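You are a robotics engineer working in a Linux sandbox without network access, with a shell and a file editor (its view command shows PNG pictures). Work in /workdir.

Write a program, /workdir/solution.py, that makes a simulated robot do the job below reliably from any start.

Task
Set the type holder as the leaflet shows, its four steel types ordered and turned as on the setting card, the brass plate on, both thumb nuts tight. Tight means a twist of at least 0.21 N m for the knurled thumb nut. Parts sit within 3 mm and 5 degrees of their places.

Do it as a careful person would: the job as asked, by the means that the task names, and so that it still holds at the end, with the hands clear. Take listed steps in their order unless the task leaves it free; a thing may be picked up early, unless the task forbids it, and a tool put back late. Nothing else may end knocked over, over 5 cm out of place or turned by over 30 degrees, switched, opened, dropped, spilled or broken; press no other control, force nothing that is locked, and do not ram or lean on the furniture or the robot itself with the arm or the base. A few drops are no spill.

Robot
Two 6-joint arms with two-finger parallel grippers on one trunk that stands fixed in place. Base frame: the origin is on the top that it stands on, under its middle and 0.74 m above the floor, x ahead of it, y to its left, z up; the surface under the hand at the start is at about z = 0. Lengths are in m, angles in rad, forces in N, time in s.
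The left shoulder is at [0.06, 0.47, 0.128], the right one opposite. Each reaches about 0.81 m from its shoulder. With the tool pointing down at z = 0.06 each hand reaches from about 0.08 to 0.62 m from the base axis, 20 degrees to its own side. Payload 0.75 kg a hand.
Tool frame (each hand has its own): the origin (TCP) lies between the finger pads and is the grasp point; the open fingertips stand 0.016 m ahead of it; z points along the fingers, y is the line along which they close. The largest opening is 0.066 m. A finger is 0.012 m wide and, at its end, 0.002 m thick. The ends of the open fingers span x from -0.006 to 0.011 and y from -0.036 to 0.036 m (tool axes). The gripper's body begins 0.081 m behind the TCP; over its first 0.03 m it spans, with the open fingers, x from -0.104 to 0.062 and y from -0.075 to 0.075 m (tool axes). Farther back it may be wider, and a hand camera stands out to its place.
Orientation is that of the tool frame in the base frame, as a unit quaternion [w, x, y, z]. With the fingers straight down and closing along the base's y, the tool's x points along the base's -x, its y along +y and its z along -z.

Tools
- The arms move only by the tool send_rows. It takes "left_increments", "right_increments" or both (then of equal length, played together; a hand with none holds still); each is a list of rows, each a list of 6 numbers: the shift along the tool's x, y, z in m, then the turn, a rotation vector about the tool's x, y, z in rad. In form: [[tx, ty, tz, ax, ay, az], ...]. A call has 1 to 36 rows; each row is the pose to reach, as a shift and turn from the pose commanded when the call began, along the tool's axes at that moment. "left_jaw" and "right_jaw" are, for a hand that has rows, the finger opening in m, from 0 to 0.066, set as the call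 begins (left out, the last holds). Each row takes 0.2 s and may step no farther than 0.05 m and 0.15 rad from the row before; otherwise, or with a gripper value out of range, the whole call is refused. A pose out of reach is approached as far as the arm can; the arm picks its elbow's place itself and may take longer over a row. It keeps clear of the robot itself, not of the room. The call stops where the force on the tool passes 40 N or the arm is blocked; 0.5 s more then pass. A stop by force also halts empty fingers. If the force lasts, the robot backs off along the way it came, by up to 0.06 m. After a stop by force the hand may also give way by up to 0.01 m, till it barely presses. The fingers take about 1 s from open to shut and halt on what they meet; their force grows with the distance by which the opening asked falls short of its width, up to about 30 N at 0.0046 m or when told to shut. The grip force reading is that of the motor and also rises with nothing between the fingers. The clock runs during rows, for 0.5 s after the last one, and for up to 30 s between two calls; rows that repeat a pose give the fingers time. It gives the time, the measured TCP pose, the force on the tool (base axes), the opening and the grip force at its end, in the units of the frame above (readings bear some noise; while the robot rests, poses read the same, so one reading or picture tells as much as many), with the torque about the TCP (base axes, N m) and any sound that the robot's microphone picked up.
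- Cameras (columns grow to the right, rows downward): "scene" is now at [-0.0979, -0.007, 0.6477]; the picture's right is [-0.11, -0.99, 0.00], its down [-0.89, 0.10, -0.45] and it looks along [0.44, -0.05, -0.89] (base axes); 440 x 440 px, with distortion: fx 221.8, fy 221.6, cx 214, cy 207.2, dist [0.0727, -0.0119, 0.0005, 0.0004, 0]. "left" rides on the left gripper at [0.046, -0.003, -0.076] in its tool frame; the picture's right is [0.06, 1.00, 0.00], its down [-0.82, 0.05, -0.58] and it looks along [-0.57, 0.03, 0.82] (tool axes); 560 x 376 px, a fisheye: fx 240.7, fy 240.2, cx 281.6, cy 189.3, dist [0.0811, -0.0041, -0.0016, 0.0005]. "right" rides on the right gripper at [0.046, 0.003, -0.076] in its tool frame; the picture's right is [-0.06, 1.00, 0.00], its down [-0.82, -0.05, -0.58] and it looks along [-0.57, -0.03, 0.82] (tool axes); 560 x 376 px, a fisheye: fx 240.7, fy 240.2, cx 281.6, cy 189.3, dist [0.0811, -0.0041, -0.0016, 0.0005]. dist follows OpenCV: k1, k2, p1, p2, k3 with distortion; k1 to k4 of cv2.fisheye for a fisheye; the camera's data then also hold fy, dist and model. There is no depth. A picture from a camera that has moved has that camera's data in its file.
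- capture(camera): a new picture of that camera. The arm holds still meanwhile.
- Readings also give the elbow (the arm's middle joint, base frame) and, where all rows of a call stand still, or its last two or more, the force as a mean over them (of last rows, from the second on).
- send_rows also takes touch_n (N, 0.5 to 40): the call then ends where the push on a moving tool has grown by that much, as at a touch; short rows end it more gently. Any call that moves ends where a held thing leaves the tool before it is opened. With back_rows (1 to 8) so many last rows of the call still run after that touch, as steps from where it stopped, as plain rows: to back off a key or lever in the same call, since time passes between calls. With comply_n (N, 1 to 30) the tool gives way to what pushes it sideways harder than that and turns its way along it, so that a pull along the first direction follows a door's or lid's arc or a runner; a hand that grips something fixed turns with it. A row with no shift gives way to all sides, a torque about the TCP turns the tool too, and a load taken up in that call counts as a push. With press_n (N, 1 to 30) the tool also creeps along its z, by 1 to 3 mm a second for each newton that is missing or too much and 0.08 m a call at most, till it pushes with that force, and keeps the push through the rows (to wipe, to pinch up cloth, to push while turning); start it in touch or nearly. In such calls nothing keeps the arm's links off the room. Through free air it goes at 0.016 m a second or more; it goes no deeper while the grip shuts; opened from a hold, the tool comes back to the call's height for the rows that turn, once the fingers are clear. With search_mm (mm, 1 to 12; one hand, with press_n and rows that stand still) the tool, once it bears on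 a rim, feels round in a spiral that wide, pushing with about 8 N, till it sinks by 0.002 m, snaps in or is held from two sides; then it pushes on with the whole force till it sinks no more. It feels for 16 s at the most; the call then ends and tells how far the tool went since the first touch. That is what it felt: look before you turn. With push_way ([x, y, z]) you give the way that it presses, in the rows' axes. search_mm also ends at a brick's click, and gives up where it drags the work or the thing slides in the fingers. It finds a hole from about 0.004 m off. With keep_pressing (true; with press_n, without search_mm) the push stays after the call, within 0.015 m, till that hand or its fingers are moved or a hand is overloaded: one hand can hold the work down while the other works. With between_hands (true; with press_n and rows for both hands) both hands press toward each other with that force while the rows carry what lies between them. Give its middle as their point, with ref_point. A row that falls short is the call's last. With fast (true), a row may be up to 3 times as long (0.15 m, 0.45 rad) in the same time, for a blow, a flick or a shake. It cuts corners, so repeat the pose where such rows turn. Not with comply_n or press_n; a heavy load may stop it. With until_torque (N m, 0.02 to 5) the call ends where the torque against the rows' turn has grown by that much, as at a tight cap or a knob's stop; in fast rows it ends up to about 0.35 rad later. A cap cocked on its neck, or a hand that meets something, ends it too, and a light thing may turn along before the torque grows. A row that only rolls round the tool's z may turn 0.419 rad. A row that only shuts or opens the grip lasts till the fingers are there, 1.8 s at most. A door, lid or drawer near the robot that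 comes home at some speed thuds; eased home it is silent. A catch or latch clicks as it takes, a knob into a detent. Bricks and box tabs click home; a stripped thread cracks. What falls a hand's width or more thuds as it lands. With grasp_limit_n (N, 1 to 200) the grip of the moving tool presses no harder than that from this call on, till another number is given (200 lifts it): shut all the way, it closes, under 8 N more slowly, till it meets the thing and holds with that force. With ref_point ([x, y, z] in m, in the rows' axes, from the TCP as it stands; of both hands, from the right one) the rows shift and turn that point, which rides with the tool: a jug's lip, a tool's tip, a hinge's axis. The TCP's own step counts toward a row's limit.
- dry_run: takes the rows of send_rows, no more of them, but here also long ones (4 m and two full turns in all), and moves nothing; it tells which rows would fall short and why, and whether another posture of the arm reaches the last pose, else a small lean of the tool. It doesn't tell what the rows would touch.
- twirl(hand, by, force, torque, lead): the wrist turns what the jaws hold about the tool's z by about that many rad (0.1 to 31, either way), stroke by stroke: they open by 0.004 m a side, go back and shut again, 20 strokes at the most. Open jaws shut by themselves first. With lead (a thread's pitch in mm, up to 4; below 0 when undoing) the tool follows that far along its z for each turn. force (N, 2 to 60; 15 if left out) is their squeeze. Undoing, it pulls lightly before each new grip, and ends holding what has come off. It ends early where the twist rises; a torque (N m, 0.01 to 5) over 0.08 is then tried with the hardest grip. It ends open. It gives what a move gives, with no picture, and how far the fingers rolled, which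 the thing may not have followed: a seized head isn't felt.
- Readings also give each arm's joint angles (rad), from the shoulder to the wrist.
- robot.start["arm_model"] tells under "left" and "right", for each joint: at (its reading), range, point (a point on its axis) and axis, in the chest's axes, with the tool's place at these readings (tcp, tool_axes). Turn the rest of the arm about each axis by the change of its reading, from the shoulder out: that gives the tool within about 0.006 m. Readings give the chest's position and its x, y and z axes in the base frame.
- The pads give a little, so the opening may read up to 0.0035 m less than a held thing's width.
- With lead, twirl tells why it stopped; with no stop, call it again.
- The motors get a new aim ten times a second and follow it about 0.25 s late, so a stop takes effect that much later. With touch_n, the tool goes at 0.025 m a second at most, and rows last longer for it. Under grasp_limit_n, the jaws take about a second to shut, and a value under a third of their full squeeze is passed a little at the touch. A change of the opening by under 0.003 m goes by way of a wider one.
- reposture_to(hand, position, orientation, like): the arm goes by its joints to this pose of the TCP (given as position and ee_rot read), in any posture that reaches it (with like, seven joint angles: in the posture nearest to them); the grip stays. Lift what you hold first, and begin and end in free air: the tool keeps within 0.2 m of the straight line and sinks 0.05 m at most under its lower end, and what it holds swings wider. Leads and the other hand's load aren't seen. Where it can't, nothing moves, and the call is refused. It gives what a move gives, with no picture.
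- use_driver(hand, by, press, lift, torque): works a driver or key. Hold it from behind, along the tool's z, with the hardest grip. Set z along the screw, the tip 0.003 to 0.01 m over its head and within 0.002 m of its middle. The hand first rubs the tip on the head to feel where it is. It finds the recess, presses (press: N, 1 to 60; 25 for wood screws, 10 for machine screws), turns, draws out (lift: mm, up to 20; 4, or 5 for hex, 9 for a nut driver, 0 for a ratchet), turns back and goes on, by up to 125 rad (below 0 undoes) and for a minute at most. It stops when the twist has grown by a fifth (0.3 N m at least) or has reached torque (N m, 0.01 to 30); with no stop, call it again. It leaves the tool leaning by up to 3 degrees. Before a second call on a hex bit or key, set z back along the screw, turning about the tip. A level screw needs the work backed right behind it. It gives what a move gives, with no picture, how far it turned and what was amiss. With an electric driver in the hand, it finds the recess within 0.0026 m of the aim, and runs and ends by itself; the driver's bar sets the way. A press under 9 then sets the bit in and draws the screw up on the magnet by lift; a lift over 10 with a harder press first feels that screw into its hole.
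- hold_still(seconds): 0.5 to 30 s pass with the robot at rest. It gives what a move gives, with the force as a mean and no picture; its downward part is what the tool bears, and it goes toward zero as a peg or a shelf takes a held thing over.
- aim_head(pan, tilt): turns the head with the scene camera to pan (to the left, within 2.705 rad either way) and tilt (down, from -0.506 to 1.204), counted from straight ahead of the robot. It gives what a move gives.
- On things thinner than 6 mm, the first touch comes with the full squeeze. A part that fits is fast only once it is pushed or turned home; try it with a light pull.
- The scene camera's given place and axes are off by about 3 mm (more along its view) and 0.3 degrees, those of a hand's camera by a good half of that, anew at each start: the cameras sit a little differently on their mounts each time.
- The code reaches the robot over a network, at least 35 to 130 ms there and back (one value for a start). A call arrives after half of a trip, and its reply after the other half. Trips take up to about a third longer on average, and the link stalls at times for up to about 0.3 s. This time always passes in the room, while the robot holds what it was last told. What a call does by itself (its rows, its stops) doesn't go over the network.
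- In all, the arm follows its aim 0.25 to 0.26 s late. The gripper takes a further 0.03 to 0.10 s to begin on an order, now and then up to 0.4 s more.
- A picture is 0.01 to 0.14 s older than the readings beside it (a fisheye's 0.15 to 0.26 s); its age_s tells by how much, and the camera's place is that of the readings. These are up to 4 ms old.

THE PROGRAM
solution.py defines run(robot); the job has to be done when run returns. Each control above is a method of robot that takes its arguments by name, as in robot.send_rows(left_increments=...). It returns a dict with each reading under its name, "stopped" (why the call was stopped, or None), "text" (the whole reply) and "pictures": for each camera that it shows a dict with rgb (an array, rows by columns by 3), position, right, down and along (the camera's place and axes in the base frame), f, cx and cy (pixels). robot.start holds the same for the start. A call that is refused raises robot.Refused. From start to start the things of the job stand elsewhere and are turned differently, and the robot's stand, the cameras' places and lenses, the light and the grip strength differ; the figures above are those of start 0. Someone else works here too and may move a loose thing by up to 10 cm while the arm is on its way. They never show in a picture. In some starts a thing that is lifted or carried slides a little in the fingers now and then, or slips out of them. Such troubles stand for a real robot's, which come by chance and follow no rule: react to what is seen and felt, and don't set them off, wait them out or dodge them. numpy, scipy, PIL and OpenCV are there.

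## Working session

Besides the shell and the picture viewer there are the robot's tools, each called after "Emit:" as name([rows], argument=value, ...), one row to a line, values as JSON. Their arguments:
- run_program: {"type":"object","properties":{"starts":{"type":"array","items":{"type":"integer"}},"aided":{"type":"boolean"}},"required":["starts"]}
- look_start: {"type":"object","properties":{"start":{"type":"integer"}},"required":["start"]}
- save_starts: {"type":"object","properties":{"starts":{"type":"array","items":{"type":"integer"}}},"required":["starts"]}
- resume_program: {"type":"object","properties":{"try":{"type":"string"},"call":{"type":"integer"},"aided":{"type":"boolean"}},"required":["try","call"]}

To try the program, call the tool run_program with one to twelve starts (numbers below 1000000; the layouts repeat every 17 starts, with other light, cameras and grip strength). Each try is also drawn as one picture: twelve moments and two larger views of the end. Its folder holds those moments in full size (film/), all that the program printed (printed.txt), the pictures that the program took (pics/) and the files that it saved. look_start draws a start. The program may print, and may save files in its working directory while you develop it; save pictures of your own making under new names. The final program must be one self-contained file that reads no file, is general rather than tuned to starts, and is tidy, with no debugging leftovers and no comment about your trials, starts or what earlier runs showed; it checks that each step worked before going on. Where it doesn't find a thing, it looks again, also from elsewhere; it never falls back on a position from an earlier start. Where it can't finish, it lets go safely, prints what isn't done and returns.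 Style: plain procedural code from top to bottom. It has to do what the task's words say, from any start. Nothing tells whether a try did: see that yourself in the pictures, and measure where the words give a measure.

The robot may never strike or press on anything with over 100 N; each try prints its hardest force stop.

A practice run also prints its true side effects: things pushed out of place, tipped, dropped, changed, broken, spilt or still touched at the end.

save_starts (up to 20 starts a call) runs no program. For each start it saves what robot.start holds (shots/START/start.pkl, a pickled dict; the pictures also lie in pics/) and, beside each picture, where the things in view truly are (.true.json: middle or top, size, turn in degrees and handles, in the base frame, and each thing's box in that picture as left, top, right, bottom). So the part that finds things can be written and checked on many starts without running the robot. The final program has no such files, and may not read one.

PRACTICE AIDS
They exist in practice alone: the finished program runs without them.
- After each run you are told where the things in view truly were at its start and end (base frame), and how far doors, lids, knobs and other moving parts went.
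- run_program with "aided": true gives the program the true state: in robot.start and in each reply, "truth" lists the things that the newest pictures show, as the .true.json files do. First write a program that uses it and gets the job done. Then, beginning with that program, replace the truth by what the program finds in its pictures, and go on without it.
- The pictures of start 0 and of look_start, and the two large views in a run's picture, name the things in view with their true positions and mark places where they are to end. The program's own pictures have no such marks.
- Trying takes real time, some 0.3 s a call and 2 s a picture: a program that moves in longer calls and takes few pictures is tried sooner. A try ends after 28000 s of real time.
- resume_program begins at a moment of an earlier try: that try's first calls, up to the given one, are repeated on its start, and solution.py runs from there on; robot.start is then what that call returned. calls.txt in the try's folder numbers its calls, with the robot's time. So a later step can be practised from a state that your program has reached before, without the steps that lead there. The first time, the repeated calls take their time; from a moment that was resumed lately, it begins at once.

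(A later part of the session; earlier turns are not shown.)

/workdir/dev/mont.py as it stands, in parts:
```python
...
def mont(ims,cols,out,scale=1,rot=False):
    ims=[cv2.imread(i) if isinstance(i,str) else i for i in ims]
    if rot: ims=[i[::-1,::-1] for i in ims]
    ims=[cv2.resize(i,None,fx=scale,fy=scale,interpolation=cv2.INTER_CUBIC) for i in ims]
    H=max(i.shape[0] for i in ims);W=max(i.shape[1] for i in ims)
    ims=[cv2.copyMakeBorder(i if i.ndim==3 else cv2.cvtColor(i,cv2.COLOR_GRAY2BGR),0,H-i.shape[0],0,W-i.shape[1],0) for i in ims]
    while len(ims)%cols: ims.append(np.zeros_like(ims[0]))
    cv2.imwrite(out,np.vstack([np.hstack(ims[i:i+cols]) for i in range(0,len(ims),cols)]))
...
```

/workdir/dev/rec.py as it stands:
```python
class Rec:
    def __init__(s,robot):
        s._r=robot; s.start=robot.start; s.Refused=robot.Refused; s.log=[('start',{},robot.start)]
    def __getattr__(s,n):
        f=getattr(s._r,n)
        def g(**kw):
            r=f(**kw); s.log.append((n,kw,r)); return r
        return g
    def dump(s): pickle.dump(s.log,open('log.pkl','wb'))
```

```bash
cd /workdir; python3 -c "import matplotlib; print(matplotlib.__version__)"; python3 -c "
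import pkgutil; print([m.name for m in pkgutil.iter_modules() if 'site-packages' in str(m.module_finder.path) or 'dist-packages' in str(m.module_finder.path)])"; python3 --version
cat > dev/plot.py <<'EOF'
import cv2,numpy as np
COL=[(200,0,0),(0,0,220),(0,150,0),(0,140,200),(180,0,180),(90,90,90)]
def plot(series,W=900,H=200,title='',dots=False):
    im=np.full((H,W,3),255,np.uint8)
    series=[(np.arange(len(s)),np.asarray(s)) if not isinstance(s,tuple) else s for s in series]
    x0=min(np.min(s[0]) for s in series);x1=max(np.max(s[0]) for s in series);y0=min(np.min(s[1]) for s in series);y1=max(np.max(s[1]) for s in series)
    if y1==y0: y1=y0+1
    f=lambda x,y:np.c_[50+(x-x0)/(x1-x0)*(W-60),H-15-(y-y0)/(y1-y0)*(H-30)].round().astype(np.int32)
    for t in np.linspace(y0,y1,5):
        p=f(np.array([x0,x1]),np.array([t,t])); cv2.line(im,tuple(p[0]),tuple(p[1]),(225,225,225)); cv2.putText(im,'%.3g'%t,(0,p[0,1]+4),0,0.38,(0,0,0))
    for t in np.linspace(x0,x1,6):
        p=f(np.array([t]),np.array([y0]))[0]; cv2.putText(im,'%.3g'%t,(p[0]-15,H-2),0,0.38,(0,0,0))
    for k,(x,y) in enumerate(series):
        p=f(np.asarray(x),np.asarray(y))
        if not dots: cv2.polylines(im,[p],False,COL[k%6],1,cv2.LINE_AA)
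        for q in p: cv2.circle(im,tuple(q),2 if dots else 1,COL[k%6],-1)
    cv2.putText(im,title,(60,12),0,0.45,(0,0,0))
    return im
EOF
python3 -c "
import sys; sys.path.insert(0,'dev')
from plot import *
o=np.load('v/o.npy')[1:]
rows=[]
for j in range(6):
    a=plot([o[:,7+j]*1000,o[:,13+j]*1000],title=f'j{j} cmd, meas',H=170); b=plot([(o[:,7+j]-o[:,13+j])*1000],title='e',H=170)
    rows.append(np.hstack([a,b]))
cv2.imwrite('v/a.png',np.vstack(rows))
"
```

```text
['OpenGL', 'PIL', 'absl', 'etils', 'fsspec', 'glfw', 'importlib_resources', 'mujoco', 'numpy', 'scipy', 'typing_extensions', 'zipp']
Python 3.13.15Traceback (most recent call last):
  File "<string>", line 1, in <module>
    import matplotlib; print(matplotlib.__version__)
    ^^^^^^^^^^^^^^^^^
ModuleNotFoundError: No module named 'matplotlib'
```

View /workdir/v/a.png

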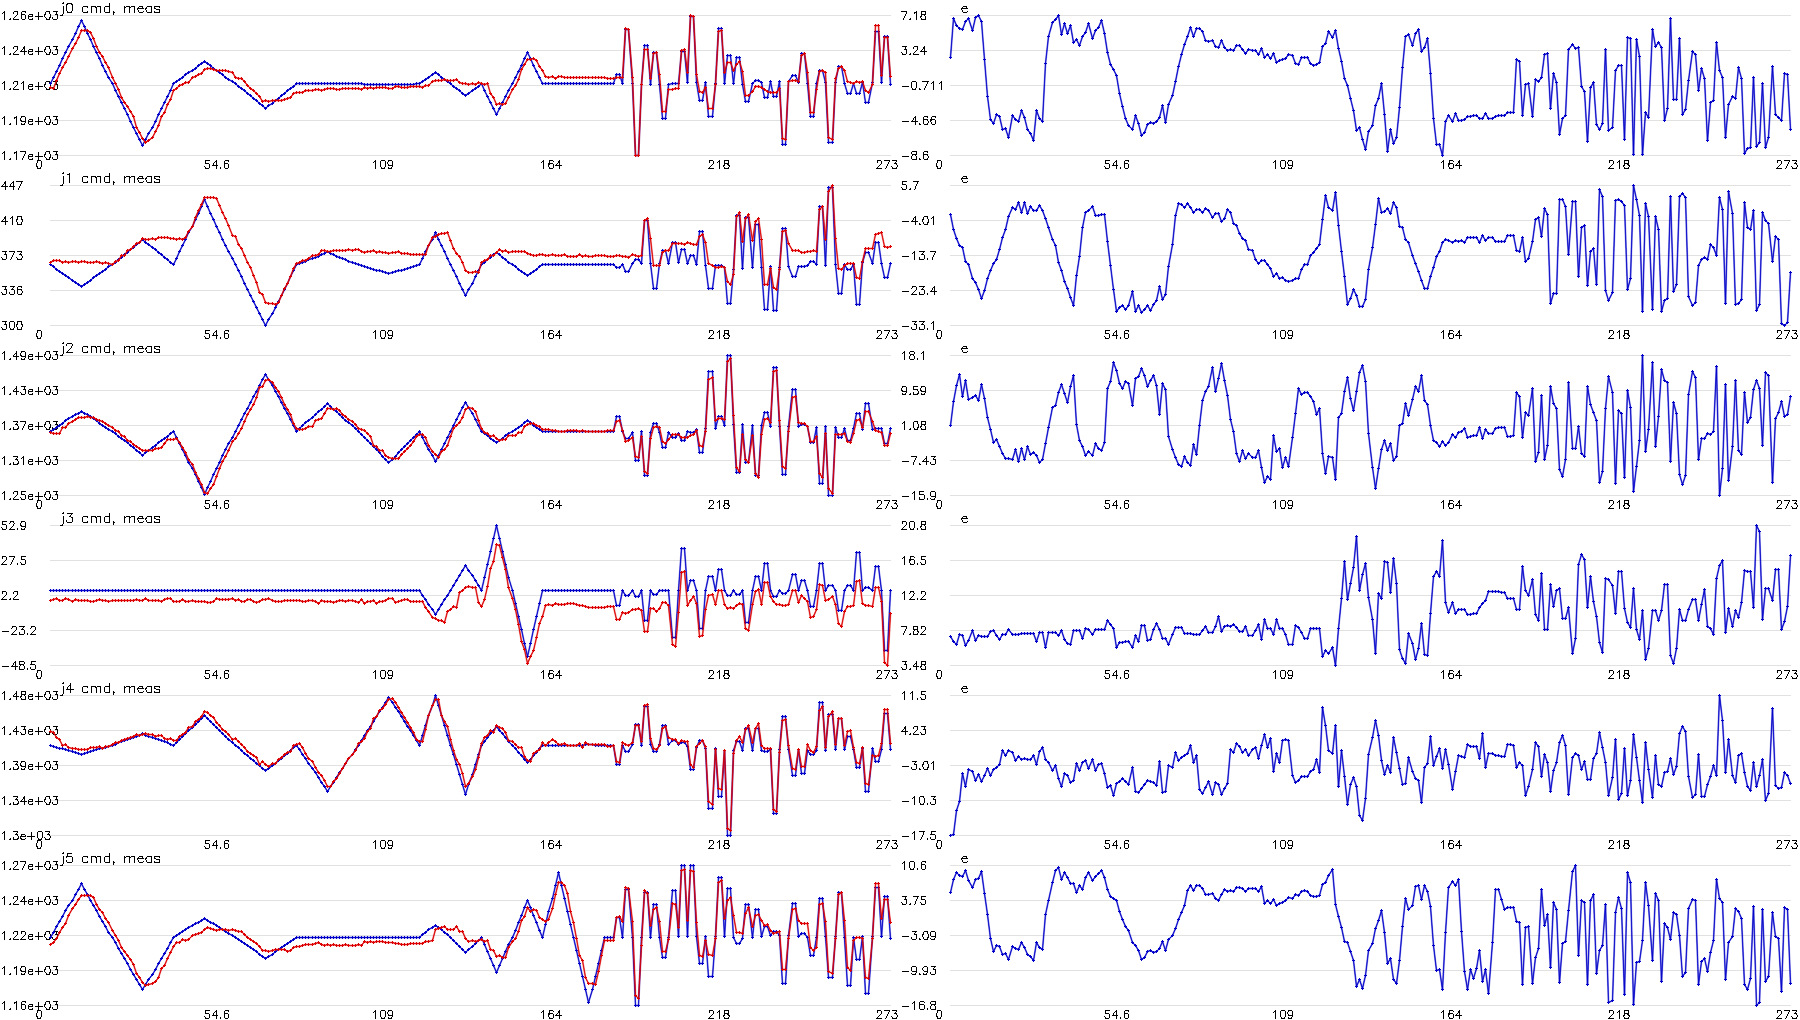

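```bash
cd /workdir; cat > dev/crop.py <<'EOF'
import sys,cv2,numpy as np
def crop(im,x0,y0,x1,y1,s,grid=True,gamma=1.0):
    if isinstance(im,str): im=cv2.imread(im)
    M=np.array([[s,0,-x0*s],[0,s,-y0*s]],float)
    o=cv2.warpAffine(im,M,(int((x1-x0)*s),int((y1-y0)*s)),flags=cv2.INTER_CUBIC)
    if gamma!=1: o=(255*(o/255.)**gamma).astype(np.uint8)
    if grid:
        for x in range(-(-x0//10)*10,x1,10):
            cv2.line(o,(int((x-x0)*s),0),(int((x-x0)*s),6),(0,255,0)); 
            if x%20==0: cv2.putText(o,str(x),(int((x-x0)*s)-10,18),0,0.4,(0,255,0))
        for y in range(-(-y0//10)*10,y1,10):
            cv2.line(o,(0,int((y-y0)*s)),(6,int((y-y0)*s)),(0,255,0)); cv2.putText(o,str(y),(8,int((y-y0)*s)+4),0,0.4,(0,255,0))
    return o
EOF
python3 -c "
import sys; sys.path.insert(0,'dev')
from crop import *; from mont import mont
P='runs/003_start0/pics/'
f=lambda n:cv2.imread(P+n)[::-1,::-1].copy()
mont([crop(f('032_right.png'),100,210,420,376,5,gamma=0.8),crop(f('038_right.png'),150,50,470,260,5,gamma=0.8)],1,'v/a.png')
"
```

```text
(no output)
```

View /workdir/v/a.png

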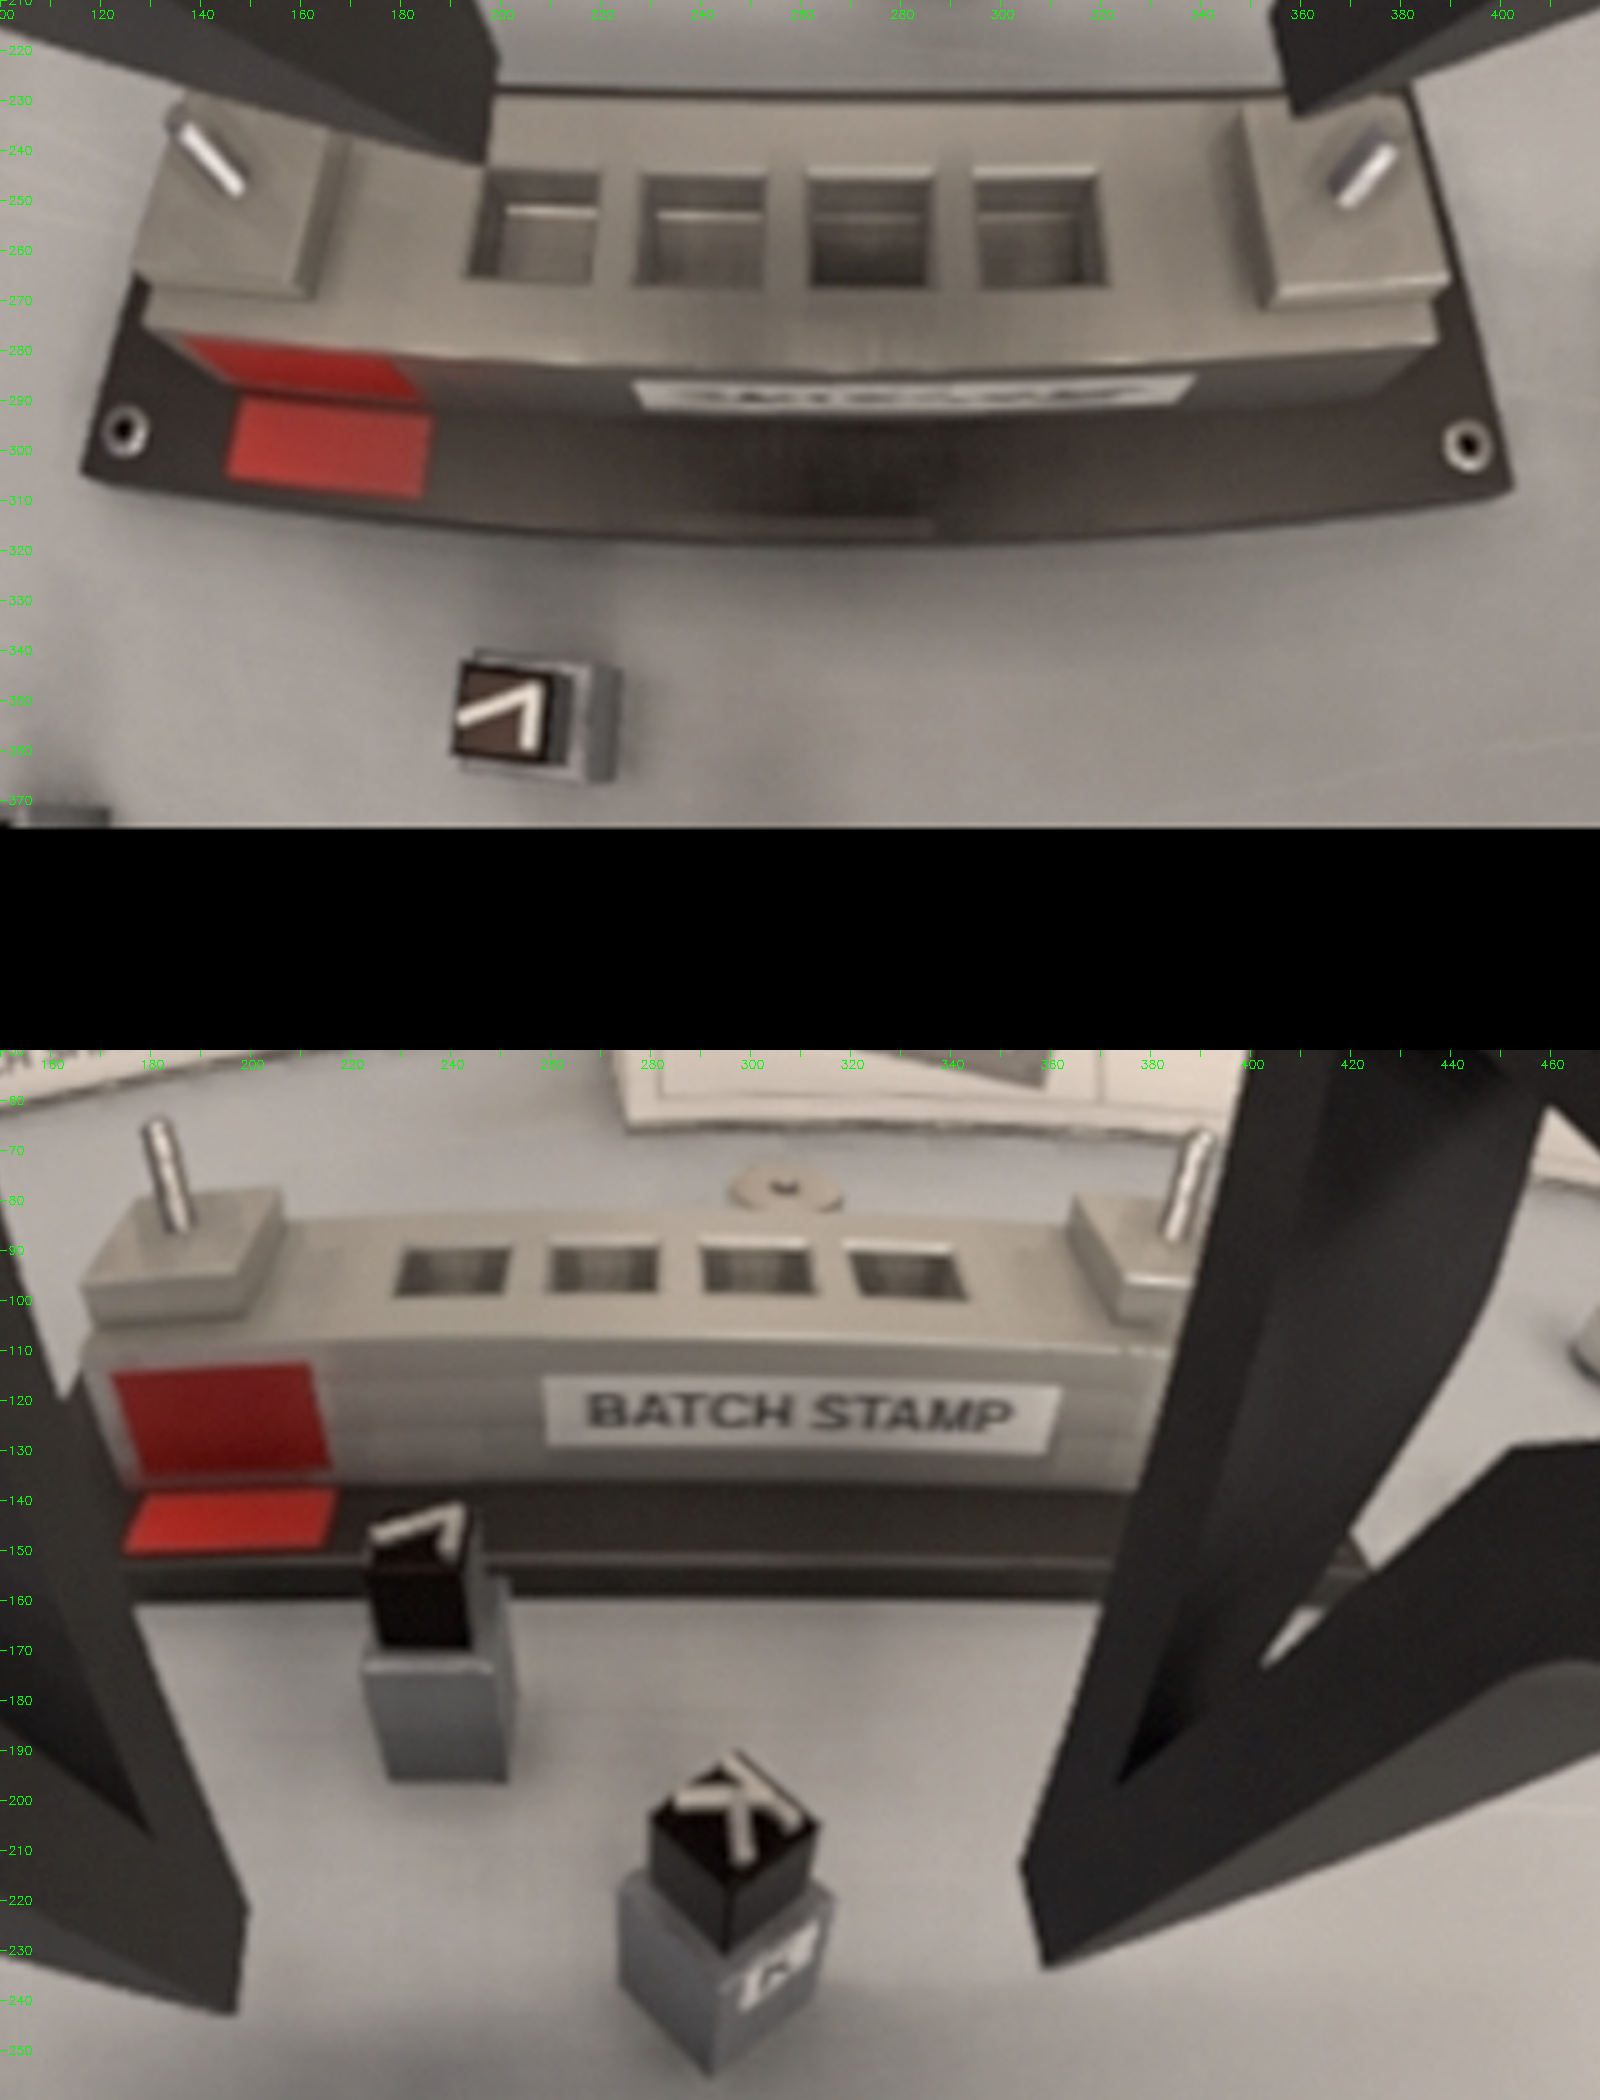

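```bash
cd /workdir; mkdir -p src; cat > src/00_head.py <<'EOF'
"""Sets the type holder: four steel types, the brass plate and two thumb nuts."""
import cv2
import numpy as np
from scipy.spatial.transform import Rotation

HANDS = ("left", "right")
DOWN = np.diag([-1.0, 1.0, -1.0])
UP = np.array([0.0, 0.0, 1.0])
state = {}


class Trouble(Exception):
    """A step did not work; the message says which."""


# ---------------------------------------------------------------- poses

def turn(vector):
    return Rotation.from_rotvec(np.array(vector, float)).as_matrix()


def turn_of(matrix):
    return Rotation.from_matrix(matrix).as_rotvec()


def frame(position=(0, 0, 0), axes=None):
    pose = np.eye(4)
    pose[:3, 3] = position
    if axes is not None:
        pose[:3, :3] = axes
    return pose


def upright(x, y, z, yaw):
    return frame((x, y, z), turn((0, 0, yaw)))


def inverse(pose):
    return frame(-pose[:3, :3].T @ pose[:3, 3], pose[:3, :3].T)


def apply(pose, points):
    return np.asarray(points, float) @ pose[:3, :3].T + pose[:3, 3]


def shifted(pose, shift):
    return frame(pose[:3, 3] + shift, pose[:3, :3])


def nudged(pose, step):
    """The pose after a shift and turn along its own axes."""
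    return pose @ frame(step[:3], turn(step[3:]))


def step_between(start, end):
    relative = inverse(start) @ end
    return np.r_[relative[:3, 3], turn_of(relative[:3, :3])]


def yaw_of(pose):
    return np.arctan2(pose[1, 0] - pose[0, 1], pose[0, 0] + pose[1, 1])


def wrap(angle):
    return (angle + np.pi) % (2 * np.pi) - np.pi


def unit(vectors):
    vectors = np.asarray(vectors, float)
    return vectors / np.maximum(np.linalg.norm(vectors, axis=-1, keepdims=True), 1e-12)


EOF
cat > dev/arm0.py <<'EOF'
# ---------------------------------------------------------------- arms

JOINTS = [0, 1, 3, 4, 5, 6]
DEAD_BAND = np.array([0.005, 0.014, 0.009, 0.005, 0.003, 0.008])


def set_up(robot):
    state.update(robot=robot, reply=robot.start, arm={}, lead={})
    chest = np.array(robot.start["chest position"])
    for hand in HANDS:
        model = robot.start["arm_model"][hand]
        axes = Rotation.from_matrix(np.array(model["tool_axes"]).T).as_matrix()
        state["arm"][hand] = dict(
            at=np.array(model["at"])[JOINTS], range=np.array(model["range"])[JOINTS],
            point=np.array(model["point"])[JOINTS] + chest, axis=unit(np.array(model["axis"])[JOINTS]),
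            tool=frame(np.array(model["tcp"]) + chest, axes))
        state["lead"][hand] = np.zeros(6)


def forward(hand, angles):
    """Tool pose and Jacobian at these joint angles."""
    arm = state["arm"][hand]
    turns = turn(arm["axis"] * (angles - arm["at"])[:, None])
    pose, axes, points = np.eye(4), [], []
    for axis, point, matrix in zip(arm["axis"], arm["point"], turns):
        axes.append(pose[:3, :3] @ axis)
        points.append(apply(pose, point))
        pose = pose @ frame(point - matrix @ point, matrix)
    pose = pose @ arm["tool"]
    return pose, np.c_[np.cross(axes, pose[:3, 3] - points), axes].T


def solve(hand, goal, angles=None):
    """Joint angles that give the pose, or None where there are none."""
    arm = state["arm"][hand]
    fresh = angles is None
    if fresh:
        wrist = goal[:3, 3] - 0.2 * goal[:3, 2] - arm["point"][0]
        waist = np.arctan2(wrist[1], wrist[0]) * np.sign(arm["axis"][0][2])
        angles = np.array([waist, 0.2, 1.4, 0.0, 1.5, 0.0])
        roll = turn_of(forward(hand, angles)[0][:3, :3].T @ goal[:3, :3])[2]
        angles[5] = roll * np.sign(arm["axis"][5] @ arm["tool"][:3, 2])
    for _ in range(40):
        pose, jacobian = forward(hand, angles)
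        error = np.r_[goal[:3, 3] - pose[:3, 3], turn_of(goal[:3, :3] @ pose[:3, :3].T)]
        if np.abs(error).max() < 1e-5:
            return wrap(angles) if fresh else angles
        step = np.linalg.solve(jacobian.T @ jacobian + 1e-6 * np.eye(6), jacobian.T @ error)
        angles = angles + step * min(1.0, 0.4 / np.abs(step).max())
    return None


def read_pose(hand):
    w, x, y, z = state["reply"][hand + "_ee_rot"]
    return frame(state["reply"][hand + "_position"], Rotation.from_quat([x, y, z, w]).as_matrix())


def read_angles(hand):
    angles = np.array(state["reply"][hand + "_joint angles"])[JOINTS]
    refined = solve(hand, read_pose(hand), angles)
    return angles if refined is None else refined


def path_to(hand, start, end):
    """Poses on a straight line between two postures, with the wrist's roll kept within its range."""
    first, last = forward(hand, start)[0], forward(hand, end)[0]
    shoulder = state["arm"][hand]["point"][0]
    fractions = np.linspace(0, 1, 41)
    poses = []
    for s in fractions:
        pose = forward(hand, start + s * (end - start))[0]
        position = first[:3, 3] + s * (last[:3, 3] - first[:3, 3])
        a, b = position - shoulder, pose[:3, 3] - shoulder
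        swing = wrap(np.arctan2(a[1], a[0]) - np.arctan2(b[1], b[0]))
        poses.append(frame(position, turn((0, 0, swing)) @ pose[:3, :3]))
    return poses


def move(hand, goal, speed=0.04, jaw=None, gain=1.0, **options):
    """Moves the tool to a pose as the motors read it. Each joint's command leads by its dead band."""
    now = read_angles(hand)
    end = solve(hand, goal)
    if end is None:
        raise Trouble("a pose is out of the %s arm's reach" % hand)
    lead = state["lead"][hand]
    wanted = lead + (gain * np.sign(end - now) * DEAD_BAND - lead) * np.clip(np.abs(end - now) / 0.0015, 0, 1)
    command = forward(hand, now + lead)[0]
    poses = path_to(hand, now + wanted, end + wanted)
    steps = np.array([step_between(a, b) for a, b in zip(poses, poses[1:])])
    cost = np.maximum(np.linalg.norm(steps[:, :3], axis=1) / speed, np.linalg.norm(steps[:, 3:], axis=1) / 0.12)
    count = int(np.ceil(cost.sum() + 1e-6))
    marks = np.interp(np.arange(1, count + 1) / count, np.r_[0, np.cumsum(cost + 1e-9)] / (cost + 1e-9).sum(), np.arange(41))
    poses = [poses[0]] * (count > 1) + [nudged(poses[min(int(m), 39)], steps[min(int(m), 39)] * (m - min(int(m), 39))) for m in marks]
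    if count == 1 and np.linalg.norm(step_between(command, poses[0])[:3]) > 0.045:
        poses.insert(0, forward(hand, now + wanted)[0])
    if jaw is not None:
        options[hand + "_jaw"] = jaw
    for i in range(0, len(poses), 24):
        options[hand + "_increments"] = [step_between(command, pose).tolist() for pose in poses[i:i + 24]]
        state["reply"] = state["robot"].send_rows(**options)
        command = poses[i:i + 24][-1]
        if state["reply"]["stopped"]:
            break
    after = read_angles(hand)
    sure = np.abs(after - now) > 0.03
    lead = np.clip(end + wanted - after, -1.2 * DEAD_BAND, 1.2 * DEAD_BAND)
    state["lead"][hand] = np.where(sure, np.sign(after - now) * DEAD_BAND, lead)
    return state["reply"]


EOF
cat > dev/cam0.py <<'EOF'
def camera_of(picture):
    return frame(picture["position"], Rotation.from_matrix(np.c_[picture["right"], picture["down"], picture["along"]]).as_matrix())


def project(picture, points):
    """Pixels of points that are given in the camera's axes."""
    x, y, z = np.moveaxis(points, -1, 0)
    k = picture["dist"]
    if picture["model"] == "fisheye":
        radius = np.hypot(x, y) + 1e-12
        angle = np.minimum(np.arctan2(radius, z), 1.6)
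        a = angle * angle
        scale = angle * (1 + a * (k[0] + a * (k[1] + a * (k[2] + a * k[3])))) / radius
        u, v = x * scale, y * scale
    else:
        x, y = x / np.maximum(z, 1e-3), y / np.maximum(z, 1e-3)
        a = x * x + y * y
        b = np.minimum(a, 2.5)
        scale = 1 + b * (k[0] + b * (k[1] + b * k[4]))
        u = x * scale + 2 * k[2] * x * y + k[3] * (a + 2 * x * x)
        v = y * scale + k[2] * (a + 2 * y * y) + 2 * k[3] * x * y
    return np.stack([picture["f"] * u + picture["cx"], picture["fy"] * v + picture["cy"]], -1)


def rays(picture, pixels):
    """Unit directions, in the camera's axes, of these pixels."""
    matrix = np.array([[picture["f"], 0, picture["cx"]], [0, picture["fy"], picture["cy"]], [0, 0, 1]])
    pixels = np.asarray(pixels, float).reshape(-1, 1, 2)
    undistort = cv2.fisheye.undistortPoints if picture["model"] == "fisheye" else cv2.undistortPoints
    flat = undistort(pixels, matrix, np.array(picture["dist"], float)).reshape(-1, 2)
    return unit(np.c_[flat, np.ones(len(flat))])


EOF
cat src/00_head.py dev/cam0.py > dev/g0.py; python3 -c "
import sys; sys.path.insert(0,'dev')
from g0 import *
import pickle
s=pickle.load(open('shots/0/start.pkl','rb')); p=s['pictures']['scene']; C=camera_of(p)
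def on(px,z):
    d=rays(p,px)@C[:3,:3].T; return (C[:3,3]+d*((z-C[2,3])/d[:,2:])).round(4)
f=lambda x,y:(50+(x+.5)/5-.5,30+(y+.5)/5-.5)
print(on([f(606,812),f(975,778),f(997,885),f(608,922)],0.008))
print(on([f(322,822),f(492,810),f(492,935),f(308,952)],0.012))
print(on([f(1048,845),f(1362,815),f(1374,855),f(1058,888)],0.02))
"
```

```text
[[ 0.292   0.0936  0.008 ]
 [ 0.2907 -0.1551  0.008 ]
 [ 0.2091 -0.1552  0.008 ]
 [ 0.2109  0.0945  0.008 ]]
[[0.302  0.2755 0.012 ]
 [0.2993 0.1672 0.012 ]
 [0.2082 0.1656 0.012 ]
 [0.2094 0.276  0.012 ]]
[[ 0.2281 -0.1901  0.02  ]
 [ 0.2269 -0.3932  0.02  ]
 [ 0.1977 -0.391   0.02  ]
 [ 0.1969 -0.1901  0.02  ]]
```

```bash
cd /workdir; cat > dev/ex1.py <<'EOF'
import pickle, time
def tool(x,y,z,yaw=0,lean=(0,0,0)):
    return frame((x,y,z),turn(lean)@turn((0,0,yaw))@DOWN)
def ok(h,T):
    q=solve(h,T)
    return q is not None and np.all(q>state['arm'][h]['range'][:,0]+0.03) and np.all(q<state['arm'][h]['range'][:,1]-0.03)
def go(h,T,pic=None,**kw):
    if not ok(h,T): print('skip',h,T[:3,3],pic); return False
    r=move(h,T,**kw); e=step_between(T,read_pose(h))
    print(len(state['robot'].log),h,T[:3,3].round(3),'err',(e*1000).round(1),r['stopped'],r['time_s'],pic)
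    if pic: snap(h,pic)
    return True
def snap(c,tag):
    r=state['robot'].capture(camera=c); r['tag']=tag
def run(robot):
    robot=Rec(robot); set_up(robot)
    try: body(robot)
    finally: robot.dump()
def body(robot):
    go('left',tool(0.2,0.47,0.3)); go('right',tool(0.2,-0.47,0.3)); snap('scene','all')
    tr=robot.log[-1][2]['truth']; tr=tr['things'] if isinstance(tr,dict) else tr
    P=[t['centre'] for t in tr if 'plate' in t['name']][0]
    hx,hy=P[0]+0.037,P[1]+0.26
    types=[t for t in tr if 'steel' in t['name']]; nuts=[t for t in tr if 'nut' in t['name']]
    for h,s in (('right',-1),('left',1)):
        go(h,tool(hx,hy,0.17),'holder')
        go(h,tool(hx-0.05,hy,0.12),'holder')
        go(h,tool(hx,hy+0.04*s,0.10),'holder')
        go(h,tool(hx,hy+0.04*s,0.10,-s*np.pi/4),'holder')
        go(h,tool(hx,hy+0.04*s,0.10,-s*np.pi/2),'holder')
        go(h,tool(hx,hy+0.13*s,0.12,-s*np.pi/2),'holder')
        go(h,tool(hx,hy+0.04*s,0.16,-s*np.pi/2),'holder')
        go(h,tool(hx,hy+0.04*s,0.12,-s*np.pi),'holder')
        go(h,tool(hx+0.06,hy+0.04*s,0.12,-s*np.pi),'holder')
        go(h,tool(hx,hy+0.04*s,0.12,-s*1.3*np.pi),'holder')
        go(h,tool(hx,hy+0.04*s,0.12,s*np.pi/2),'holder')
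        for t in types+nuts:
            x,y,z=t['centre']
            if (y>0.06)!=(h=='left'): continue
            if not go(h,tool(x,y,0.14),t['name']): continue
            zz=0.07 if 'steel' in t['name'] else 0.04
            a=wrap(np.radians(t['yaw'])*4)/4
            go(h,tool(x,y,zz,a),t['name'])
            if 'steel' in t['name']: go(h,tool(x,y,zz+0.01,a-s*2.2),t['name'])
            go(h,tool(x,y,0.14))
        if h=='right':
            go(h,tool(P[0],P[1],0.12),'plate'); go(h,tool(P[0]-0.06,P[1],0.06),'plate')
            go(h,tool(P[0],P[1],0.12,np.pi/2),'plate'); go(h,tool(P[0],P[1],0.05,np.pi/2),'plate')
            go(h,tool(P[0],P[1],0.14,np.pi/2))
        go(h,tool(0.03,0.22*s,0.14,-s*np.pi/2),'post')
        go(h,tool(0.2,0.3*s,0.2))
        go(h,tool(0.0,0.25*s,0.08,-s*2.8))
        for j in (0.05,0.035,0.025,0.014,0.0,0.066):
            state['reply']=robot.send_rows(**{h+'_increments':[[0.]*6],h+'_jaw':j}); snap(h,'jaw')
        go(h,tool(0.2,0.3*s,0.2))
        go(h,tool(0.2,0.47*s,0.3))
    go('right',tool(0.2,-0.15,0.15)); go('left',tool(0.2,0.15,0.2,-np.pi/2),'other')
EOF
cat src/00_head.py dev/arm0.py dev/rec.py dev/ex1.py > solution.py
```

```text
(no output)
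```

Emit:
run_program(starts=[0,4], aided=true)

```text
start 0: the program ran to its end; ended at 208 s after 142 calls; force stops 0; side effects: none; picture: runs/005_start0/film.png
truly, at the start (base frame, m): steel type middle [0.134, -0.033, 0.021], turned -50.0 degrees; steel type middle [0.126, 0.262, 0.021], turned 37.0 degrees; steel type middle [0.141, 0.088, 0.021], turned 11.0 degrees; steel type middle [0.176, 0.005, 0.021], turned 179.0 degrees; brass retaining plate middle [0.213, -0.29, 0.017], turned -90.0 degrees; knurled thumb nut middle [0.302, -0.286, 0.008], turned 73.0 degrees; knurled thumb nut middle [0.333, -0.058, 0.008], turned -88.0 degrees; setting card middle [0.522, 0.199, 0.089], turned -73.0 degrees; type holder leaflet middle [0.511, -0.22, 0.133], turned -85.0 degrees
truly, at the end (base frame, m): steel type middle [0.134, -0.033, 0.021], turned -50.0 degrees; steel type middle [0.126, 0.262, 0.021], turned 37.0 degrees; steel type middle [0.141, 0.088, 0.021], turned 11.0 degrees; steel type middle [0.176, 0.005, 0.021], turned 179.0 degrees; brass retaining plate middle [0.213, -0.29, 0.017], turned -90.0 degrees; knurled thumb nut middle [0.302, -0.286, 0.008], turned 73.0 degrees; knurled thumb nut middle [0.333, -0.058, 0.008], turned -88.0 degrees; type holder leaflet middle [0.511, -0.22, 0.133], turned -85.0 degrees; setting card middle [0.522, 0.199, 0.089], turned -73.0 degrees
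e 89.1 post
65 right [ 0.2 -0.3  0.2] err [  4.1  -0.3  -3.1 -22.    4.    2. ] None 92.7 None
67 right [ 0.   -0.25  0.08] err [  3.7   3.    7.  -23.9  14.3 -12. ] None 98.9 None
81 right [ 0.2 -0.3  0.2] err [  1.9  -2.3  -3.1 -36.   10.   12. ] None 112.2 None
82 right [ 0.2  -0.47  0.3 ] err [ 0.6  1.3 -1.4 10.  -6.  -2. ] None 114.4 None
83 left [ 0.25 -0.03  0.17] err [ -2.6  -1.2   7.  -22.   -2.    4. ] None 118.0 holder
85 left [ 0.2  -0.03  0.12] err [ 0.2  0.6  0.8 -4.   0.   0. ] None 119.4 holder
87 left [0.25 0.01 0.1 ] err [-4.4  0.3 -0.1  0.   0.  -8. ] None 120.7 holder
89 left [0.25 0.01 0.1 ] err [ 1.8 -1.  -0.1 -0.8 -1.8  6.8] None 122.9 holder
91 left [0.25 0.01 0.1 ] err [ 0.3 -2.2 -0.9  4.2  4.2  5.7] None 125.2 holder
93 left [0.25 0.1  0.12] err [ 0.5  1.1 -1.9 -4.2 -7.1  2.8] None 126.7 holder
95 left [0.25 0.01 0.16] err [-2.4 -3.5  3.8 -0.  11.3 -5.7] None 128.3 holder
97 left [0.25 0.01 0.12] err [  2.9  -0.4  -7.3 -20.    6.    4. ] None 131.9 holder
99 left [0.31 0.01 0.12] err [  4.1  -6.5  -2.4   4.    4.  -12. ] None 133.2 holder
101 left [0.25 0.01 0.12] err [ 2.4  1.9 -1.8 -6.2  5.4  4.5] None 135.7 holder
105 left [0.25 0.01 0.12] err [-1.9 -0.1  0.   2.8 -5.7 -0. ] None 147.3 holder
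107 left [0.126 0.262 0.14 ] err [ 1.  -0.6 -0.5 24.  -6.  -2. ] None 151.0 steel type
109 left [0.126 0.262 0.07 ] err [ -0.7   1.3   1.3 -17.1 -12.    2.9] None 153.0 steel type
111 left [0.126 0.262 0.08 ] err [  0.2   1.2  -2.8  -5.5 -14.2  -3.2] None 157.9 steel type
113 left [0.126 0.262 0.14 ] err [ 1.4  1.1  0.8 -2.   0.   6. ] None 161.4 None
114 left [0.141 0.088 0.14 ] err [  0.9   0.7   6.1 -18.    6.    2. ] None 163.2 steel type
116 left [0.141 0.088 0.07 ] err [-0.1 -1.1 -0.3 -3.6 -4.4 -0.4] None 164.5 steel type
118 left [0.141 0.088 0.08 ] err [ -1.2   1.3  -3.5  -9.7 -10.9   0.3] None 169.2 steel type
120 left [0.141 0.088 0.14 ] err [-1.   1.6 -2.6  6.  -4.  -2. ] None 173.5 None
121 left [0.03 0.22 0.14] err [-1.3  2.2 -1.1  0.  -8.5  0. ] None 177.1 post
123 left [0.2 0.3 0.2] err [ 3.5  1.1 -2.3 12.  -2.   0. ] None 180.8 None
125 left [0.   0.25 0.08] err [ 3.5 -0.7  5.5 15.  18.8  4.1] None 186.9 None
139 left [0.2 0.3 0.2] err [  2.1   2.9  -4.9  34.   14.  -12. ] None 200.0 None
140 left [0.2  0.47 0.3 ] err [ 1.3 -0.8  3.3 -6.  -6.  -4. ] None 201.8 None
141 right [ 0.2  -0.15  0.15] err [ 0.3  1.3  7.5 14.  24.   6. ] None 204.5 None
142 left [0.2  0.15 0.2 ] err [ 0.1  0.6  5.3 21.2 15.6  2.8] None 208.1 other

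start 4: the program ran to its end; ended at 211 s after 135 calls; force stops 0; side effects: none; picture: runs/005_start4/film.png
truly, at the start (base frame, m): steel type middle [0.375, 0.341, 0.021], turned -168.0 degrees; steel type middle [0.408, 0.425, 0.021], turned 59.0 degrees; steel type middle [0.219, 0.036, 0.021], turned 43.0 degrees; steel type middle [0.143, 0.196, 0.021], turned 68.0 degrees; brass retaining plate middle [0.263, -0.19, 0.017], turned -90.0 degrees; knurled thumb nut middle [0.385, -0.082, 0.008], turned 67.0 degrees; knurled thumb nut middle [0.339, -0.22, 0.008], turned 41.0 degrees; type holder leaflet middle [0.573, -0.188, 0.133], turned -96.0 degrees; setting card middle [0.571, 0.345, 0.089], turned -77.0 degrees
truly, at the end (base frame, m): steel type middle [0.375, 0.341, 0.021], turned -168.0 degrees; steel type middle [0.408, 0.425, 0.021], turned 59.0 degrees; steel type middle [0.219, 0.036, 0.021], turned 43.0 degrees; steel type middle [0.143, 0.196, 0.021], turned 68.0 degrees; brass retaining plate middle [0.263, -0.19, 0.017], turned -90.0 degrees; knurled thumb nut middle [0.385, -0.082, 0.008], turned 67.0 degrees; knurled thumb nut middle [0.339, -0.22, 0.008], turned 41.0 degrees; type holder leaflet middle [0.573, -0.188, 0.133], turned -96.0 degrees; setting card middle [0.571, 0.345, 0.089], turned -77.0 degrees
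7  0.3 ] err [ 2.3  3.5 -0.4  4.   4.  -2. ] None 104.1 None
72 left [0.3  0.07 0.17] err [ -6.6  -0.3   7.7 -20.    6.   -2. ] None 107.4 holder
74 left [0.25 0.07 0.12] err [ 2.6 -1.5 -2.8 -4.  -4.  -2. ] None 108.8 holder
76 left [0.3  0.11 0.1 ] err [-1.9  2.  -2.3  6.  -4.   0. ] None 110.1 holder
78 left [0.3  0.11 0.1 ] err [-1.2 -0.8 -0.9  2.3  5.5  3.1] None 112.4 holder
80 left [0.3  0.11 0.1 ] err [-0.9  1.  -2.8 -4.2 -7.1  1.4] None 114.8 holder
82 left [0.3  0.2  0.12] err [ -2.5   1.2  -2.6  -7.1 -12.7   2.8] None 116.3 holder
84 left [0.3  0.11 0.16] err [ 2.6 -0.2  5.5  5.7  8.5 -5.7] None 117.9 holder
86 left [0.3  0.11 0.12] err [ 0.4  0.9 -1.9  4.   0.   2. ] None 121.6 holder
88 left [0.36 0.11 0.12] err [ 0.5 -0.2 -1.   0.  -6.  -4. ] None 123.0 holder
skip left [0.3  0.11 0.12] holder
91 left [0.3  0.11 0.12] err [ 0.7  1.4  0.1  9.9  7.1 -0. ] None 132.5 holder
93 left [0.375 0.341 0.14 ] err [ 1.7 -2.7  0.9 14.   8.   4. ] None 136.2 steel type
95 left [0.375 0.341 0.07 ] err [-0.8 -0.3  0.5  0.7 12.1 -1. ] None 137.6 steel type
97 left [0.375 0.341 0.08 ] err [  1.4   1.1  -2.9 -12.7   1.3  -6.7] None 142.4 steel type
99 left [0.375 0.341 0.14 ] err [ 1.1 -1.   1.   2.   4.  -2. ] None 146.7 None
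100 left [0.408 0.425 0.14 ] err [ 0.3 -0.4  3.9  2.  14.   2. ] None 148.2 steel type
102 left [0.408 0.425 0.07 ] err [ 0.9  0.   1.  -2.5 -1.4 -0.7] None 150.1 steel type
104 left [0.408 0.425 0.08 ] err [  0.8   2.   -4.7 -11.    3.9  -4.1] None 155.0 steel type
106 left [0.408 0.425 0.14 ] err [ -1.4  -0.3  -4.8   2.  -16.    2. ] None 160.6 None
107 left [0.143 0.196 0.14 ] err [  0.3   6.1   1.8  -8.  -16.   -8. ] None 163.4 steel type
109 left [0.143 0.196 0.07 ] err [-5.  -3.4  3.6 -9.1  5.8  2.6] None 165.2 steel type
111 left [0.143 0.196 0.08 ] err [ 1.2 -0.8 -2.5 -7.7 -2.2 -3.6] None 169.9 steel type
113 left [0.143 0.196 0.14 ] err [ 0.1 -0.5 -0.7  4.   0.   4. ] None 175.3 None
114 left [0.03 0.22 0.14] err [  2.    2.1   1.6 -11.3   2.8   2.8] None 178.9 post
116 left [0.2 0.3 0.2] err [ 2.2 -1.6 -3.6 20.  -2.   0. ] None 182.7 None
118 left [0.   0.25 0.08] err [ 4.  -0.8  5.3 15.7 14.9 -2.2] None 188.9 None
132 left [0.2 0.3 0.2] err [  2.5   3.4  -4.8  34.    0.  -18. ] None 202.9 None
133 left [0.2  0.47 0.3 ] err [ 0.3 -4.7  0.2 -6.   6.   4. ] None 204.9 None
134 right [ 0.2  -0.15  0.15] err [ 0.7  0.9  8.6 22.  26.   4. ] None 207.5 None
135 left [0.2  0.15 0.2 ] err [ 4.1  3.7  9.9 17.  22.6 -5.7] None 211.2 other
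```

```bash
cd /workdir; ls -l --time-style=full-iso runs/00[56]*/{log.pkl,solution.py}
```

```text
-rw-r--r-- 1 agent agent 38854674 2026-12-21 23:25:08.121236710 +0000 runs/005_start0/log.pkl
-rw-r--r-- 1 agent agent     9962 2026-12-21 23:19:45.350855069 +0000 runs/005_start0/solution.py
-rw-r--r-- 1 agent agent 36937370 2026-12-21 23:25:11.421236844 +0000 runs/005_start4/log.pkl
-rw-r--r-- 1 agent agent     9962 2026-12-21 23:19:46.827962892 +0000 runs/005_start4/solution.py
```

```bash
cd /workdir; cat > dev/logs.py <<'EOF'
import pickle,glob,cv2,numpy as np
def load(run):
    return pickle.load(open(glob.glob(f'/workdir/runs/{run}*/log.pkl')[0],'rb'))
def pics(L):
    out=[]; last=None
    for i,(n,kw,r) in enumerate(L):
        if 'left_position' in r: last=r
        if n=='capture':
            c=kw['camera']; p=r['pictures'][c]; out.append(dict(i=i,cam=c,tag=r.get('tag',''),pic=p,reply=last,truth=r.get('truth')))
    return out
def bgr(p,label=None,rot=True):
    im=p['rgb'][:,:,::-1]
    im=(im[::-1,::-1] if rot and p['model']=='fisheye' else im).copy()
    if label is not None: cv2.putText(im,str(label),(5,20),0,0.6,(0,255,0),2)
    return im
EOF
python3 -c "
import sys; sys.path.insert(0,'dev')
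from logs import *; from mont import mont
P=pics(load('005_start0'))
print([(p['i'],p['cam'][0],p['tag']) for p in P])
s=[p for p in P if p['tag']=='holder']
mont([bgr(p['pic'],p['i']) for p in s][:20],4,'v/a.png',0.85)
s=[p for p in P if p['tag'] not in('holder','all')]
mont([bgr(p['pic'],p['i']) for p in s[:20]+s[-1:]][1:],4,'v/b.png',0.85)
"; grep -n "left joints\|reposture" -m3 runs/005_start0/calls.txt
```

```text
[(3, 's', 'all'), (5, 'r', 'holder'), (7, 'r', 'holder'), (9, 'r', 'holder'), (11, 'r', 'holder'), (13, 'r', 'holder'), (15, 'r', 'holder'), (17, 'r', 'holder'), (19, 'r', 'holder'), (21, 'r', 'holder'), (23, 'r', 'holder'), (27, 'r', 'holder'), (29, 'r', 'steel type'), (31, 'r', 'steel type'), (33, 'r', 'steel type'), (37, 'r', 'steel type'), (39, 'r', 'steel type'), (41, 'r', 'steel type'), (44, 'r', 'knurled thumb nut'), (46, 'r', 'knurled thumb nut'), (49, 'r', 'knurled thumb nut'), (51, 'r', 'knurled thumb nut'), (54, 'r', 'plate'), (56, 'r', 'plate'), (58, 'r', 'plate'), (60, 'r', 'plate'), (63, 'r', 'post'), (68, 'r', 'jaw'), (70, 'r', 'jaw'), (72, 'r', 'jaw'), (74, 'r', 'jaw'), (76, 'r', 'jaw'), (78, 'r', 'jaw'), (83, 'l', 'holder'), (85, 'l', 'holder'), (87, 'l', 'holder'), (89, 'l', 'holder'), (91, 'l', 'holder'), (93, 'l', 'holder'), (95, 'l', 'holder'), (97, 'l', 'holder'), (99, 'l', 'holder'), (101, 'l', 'holder'), (105, 'l', 'holder'), (107, 'l', 'steel type'), (109, 'l', 'steel type'), (111, 'l', 'steel type'), (114, 'l', 'steel type'), (116, 'l', 'steel type'), (118, 'l', 'steel type'), (121, 'l', 'post'), (126, 'l', 'jaw'), (128, 'l', 'jaw'), (130, 'l', 'jaw'), (132, 'l', 'jaw'), (134, 'l', 'jaw'), (136, 'l', 'jaw'), (142, 'l', 'other')]
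```

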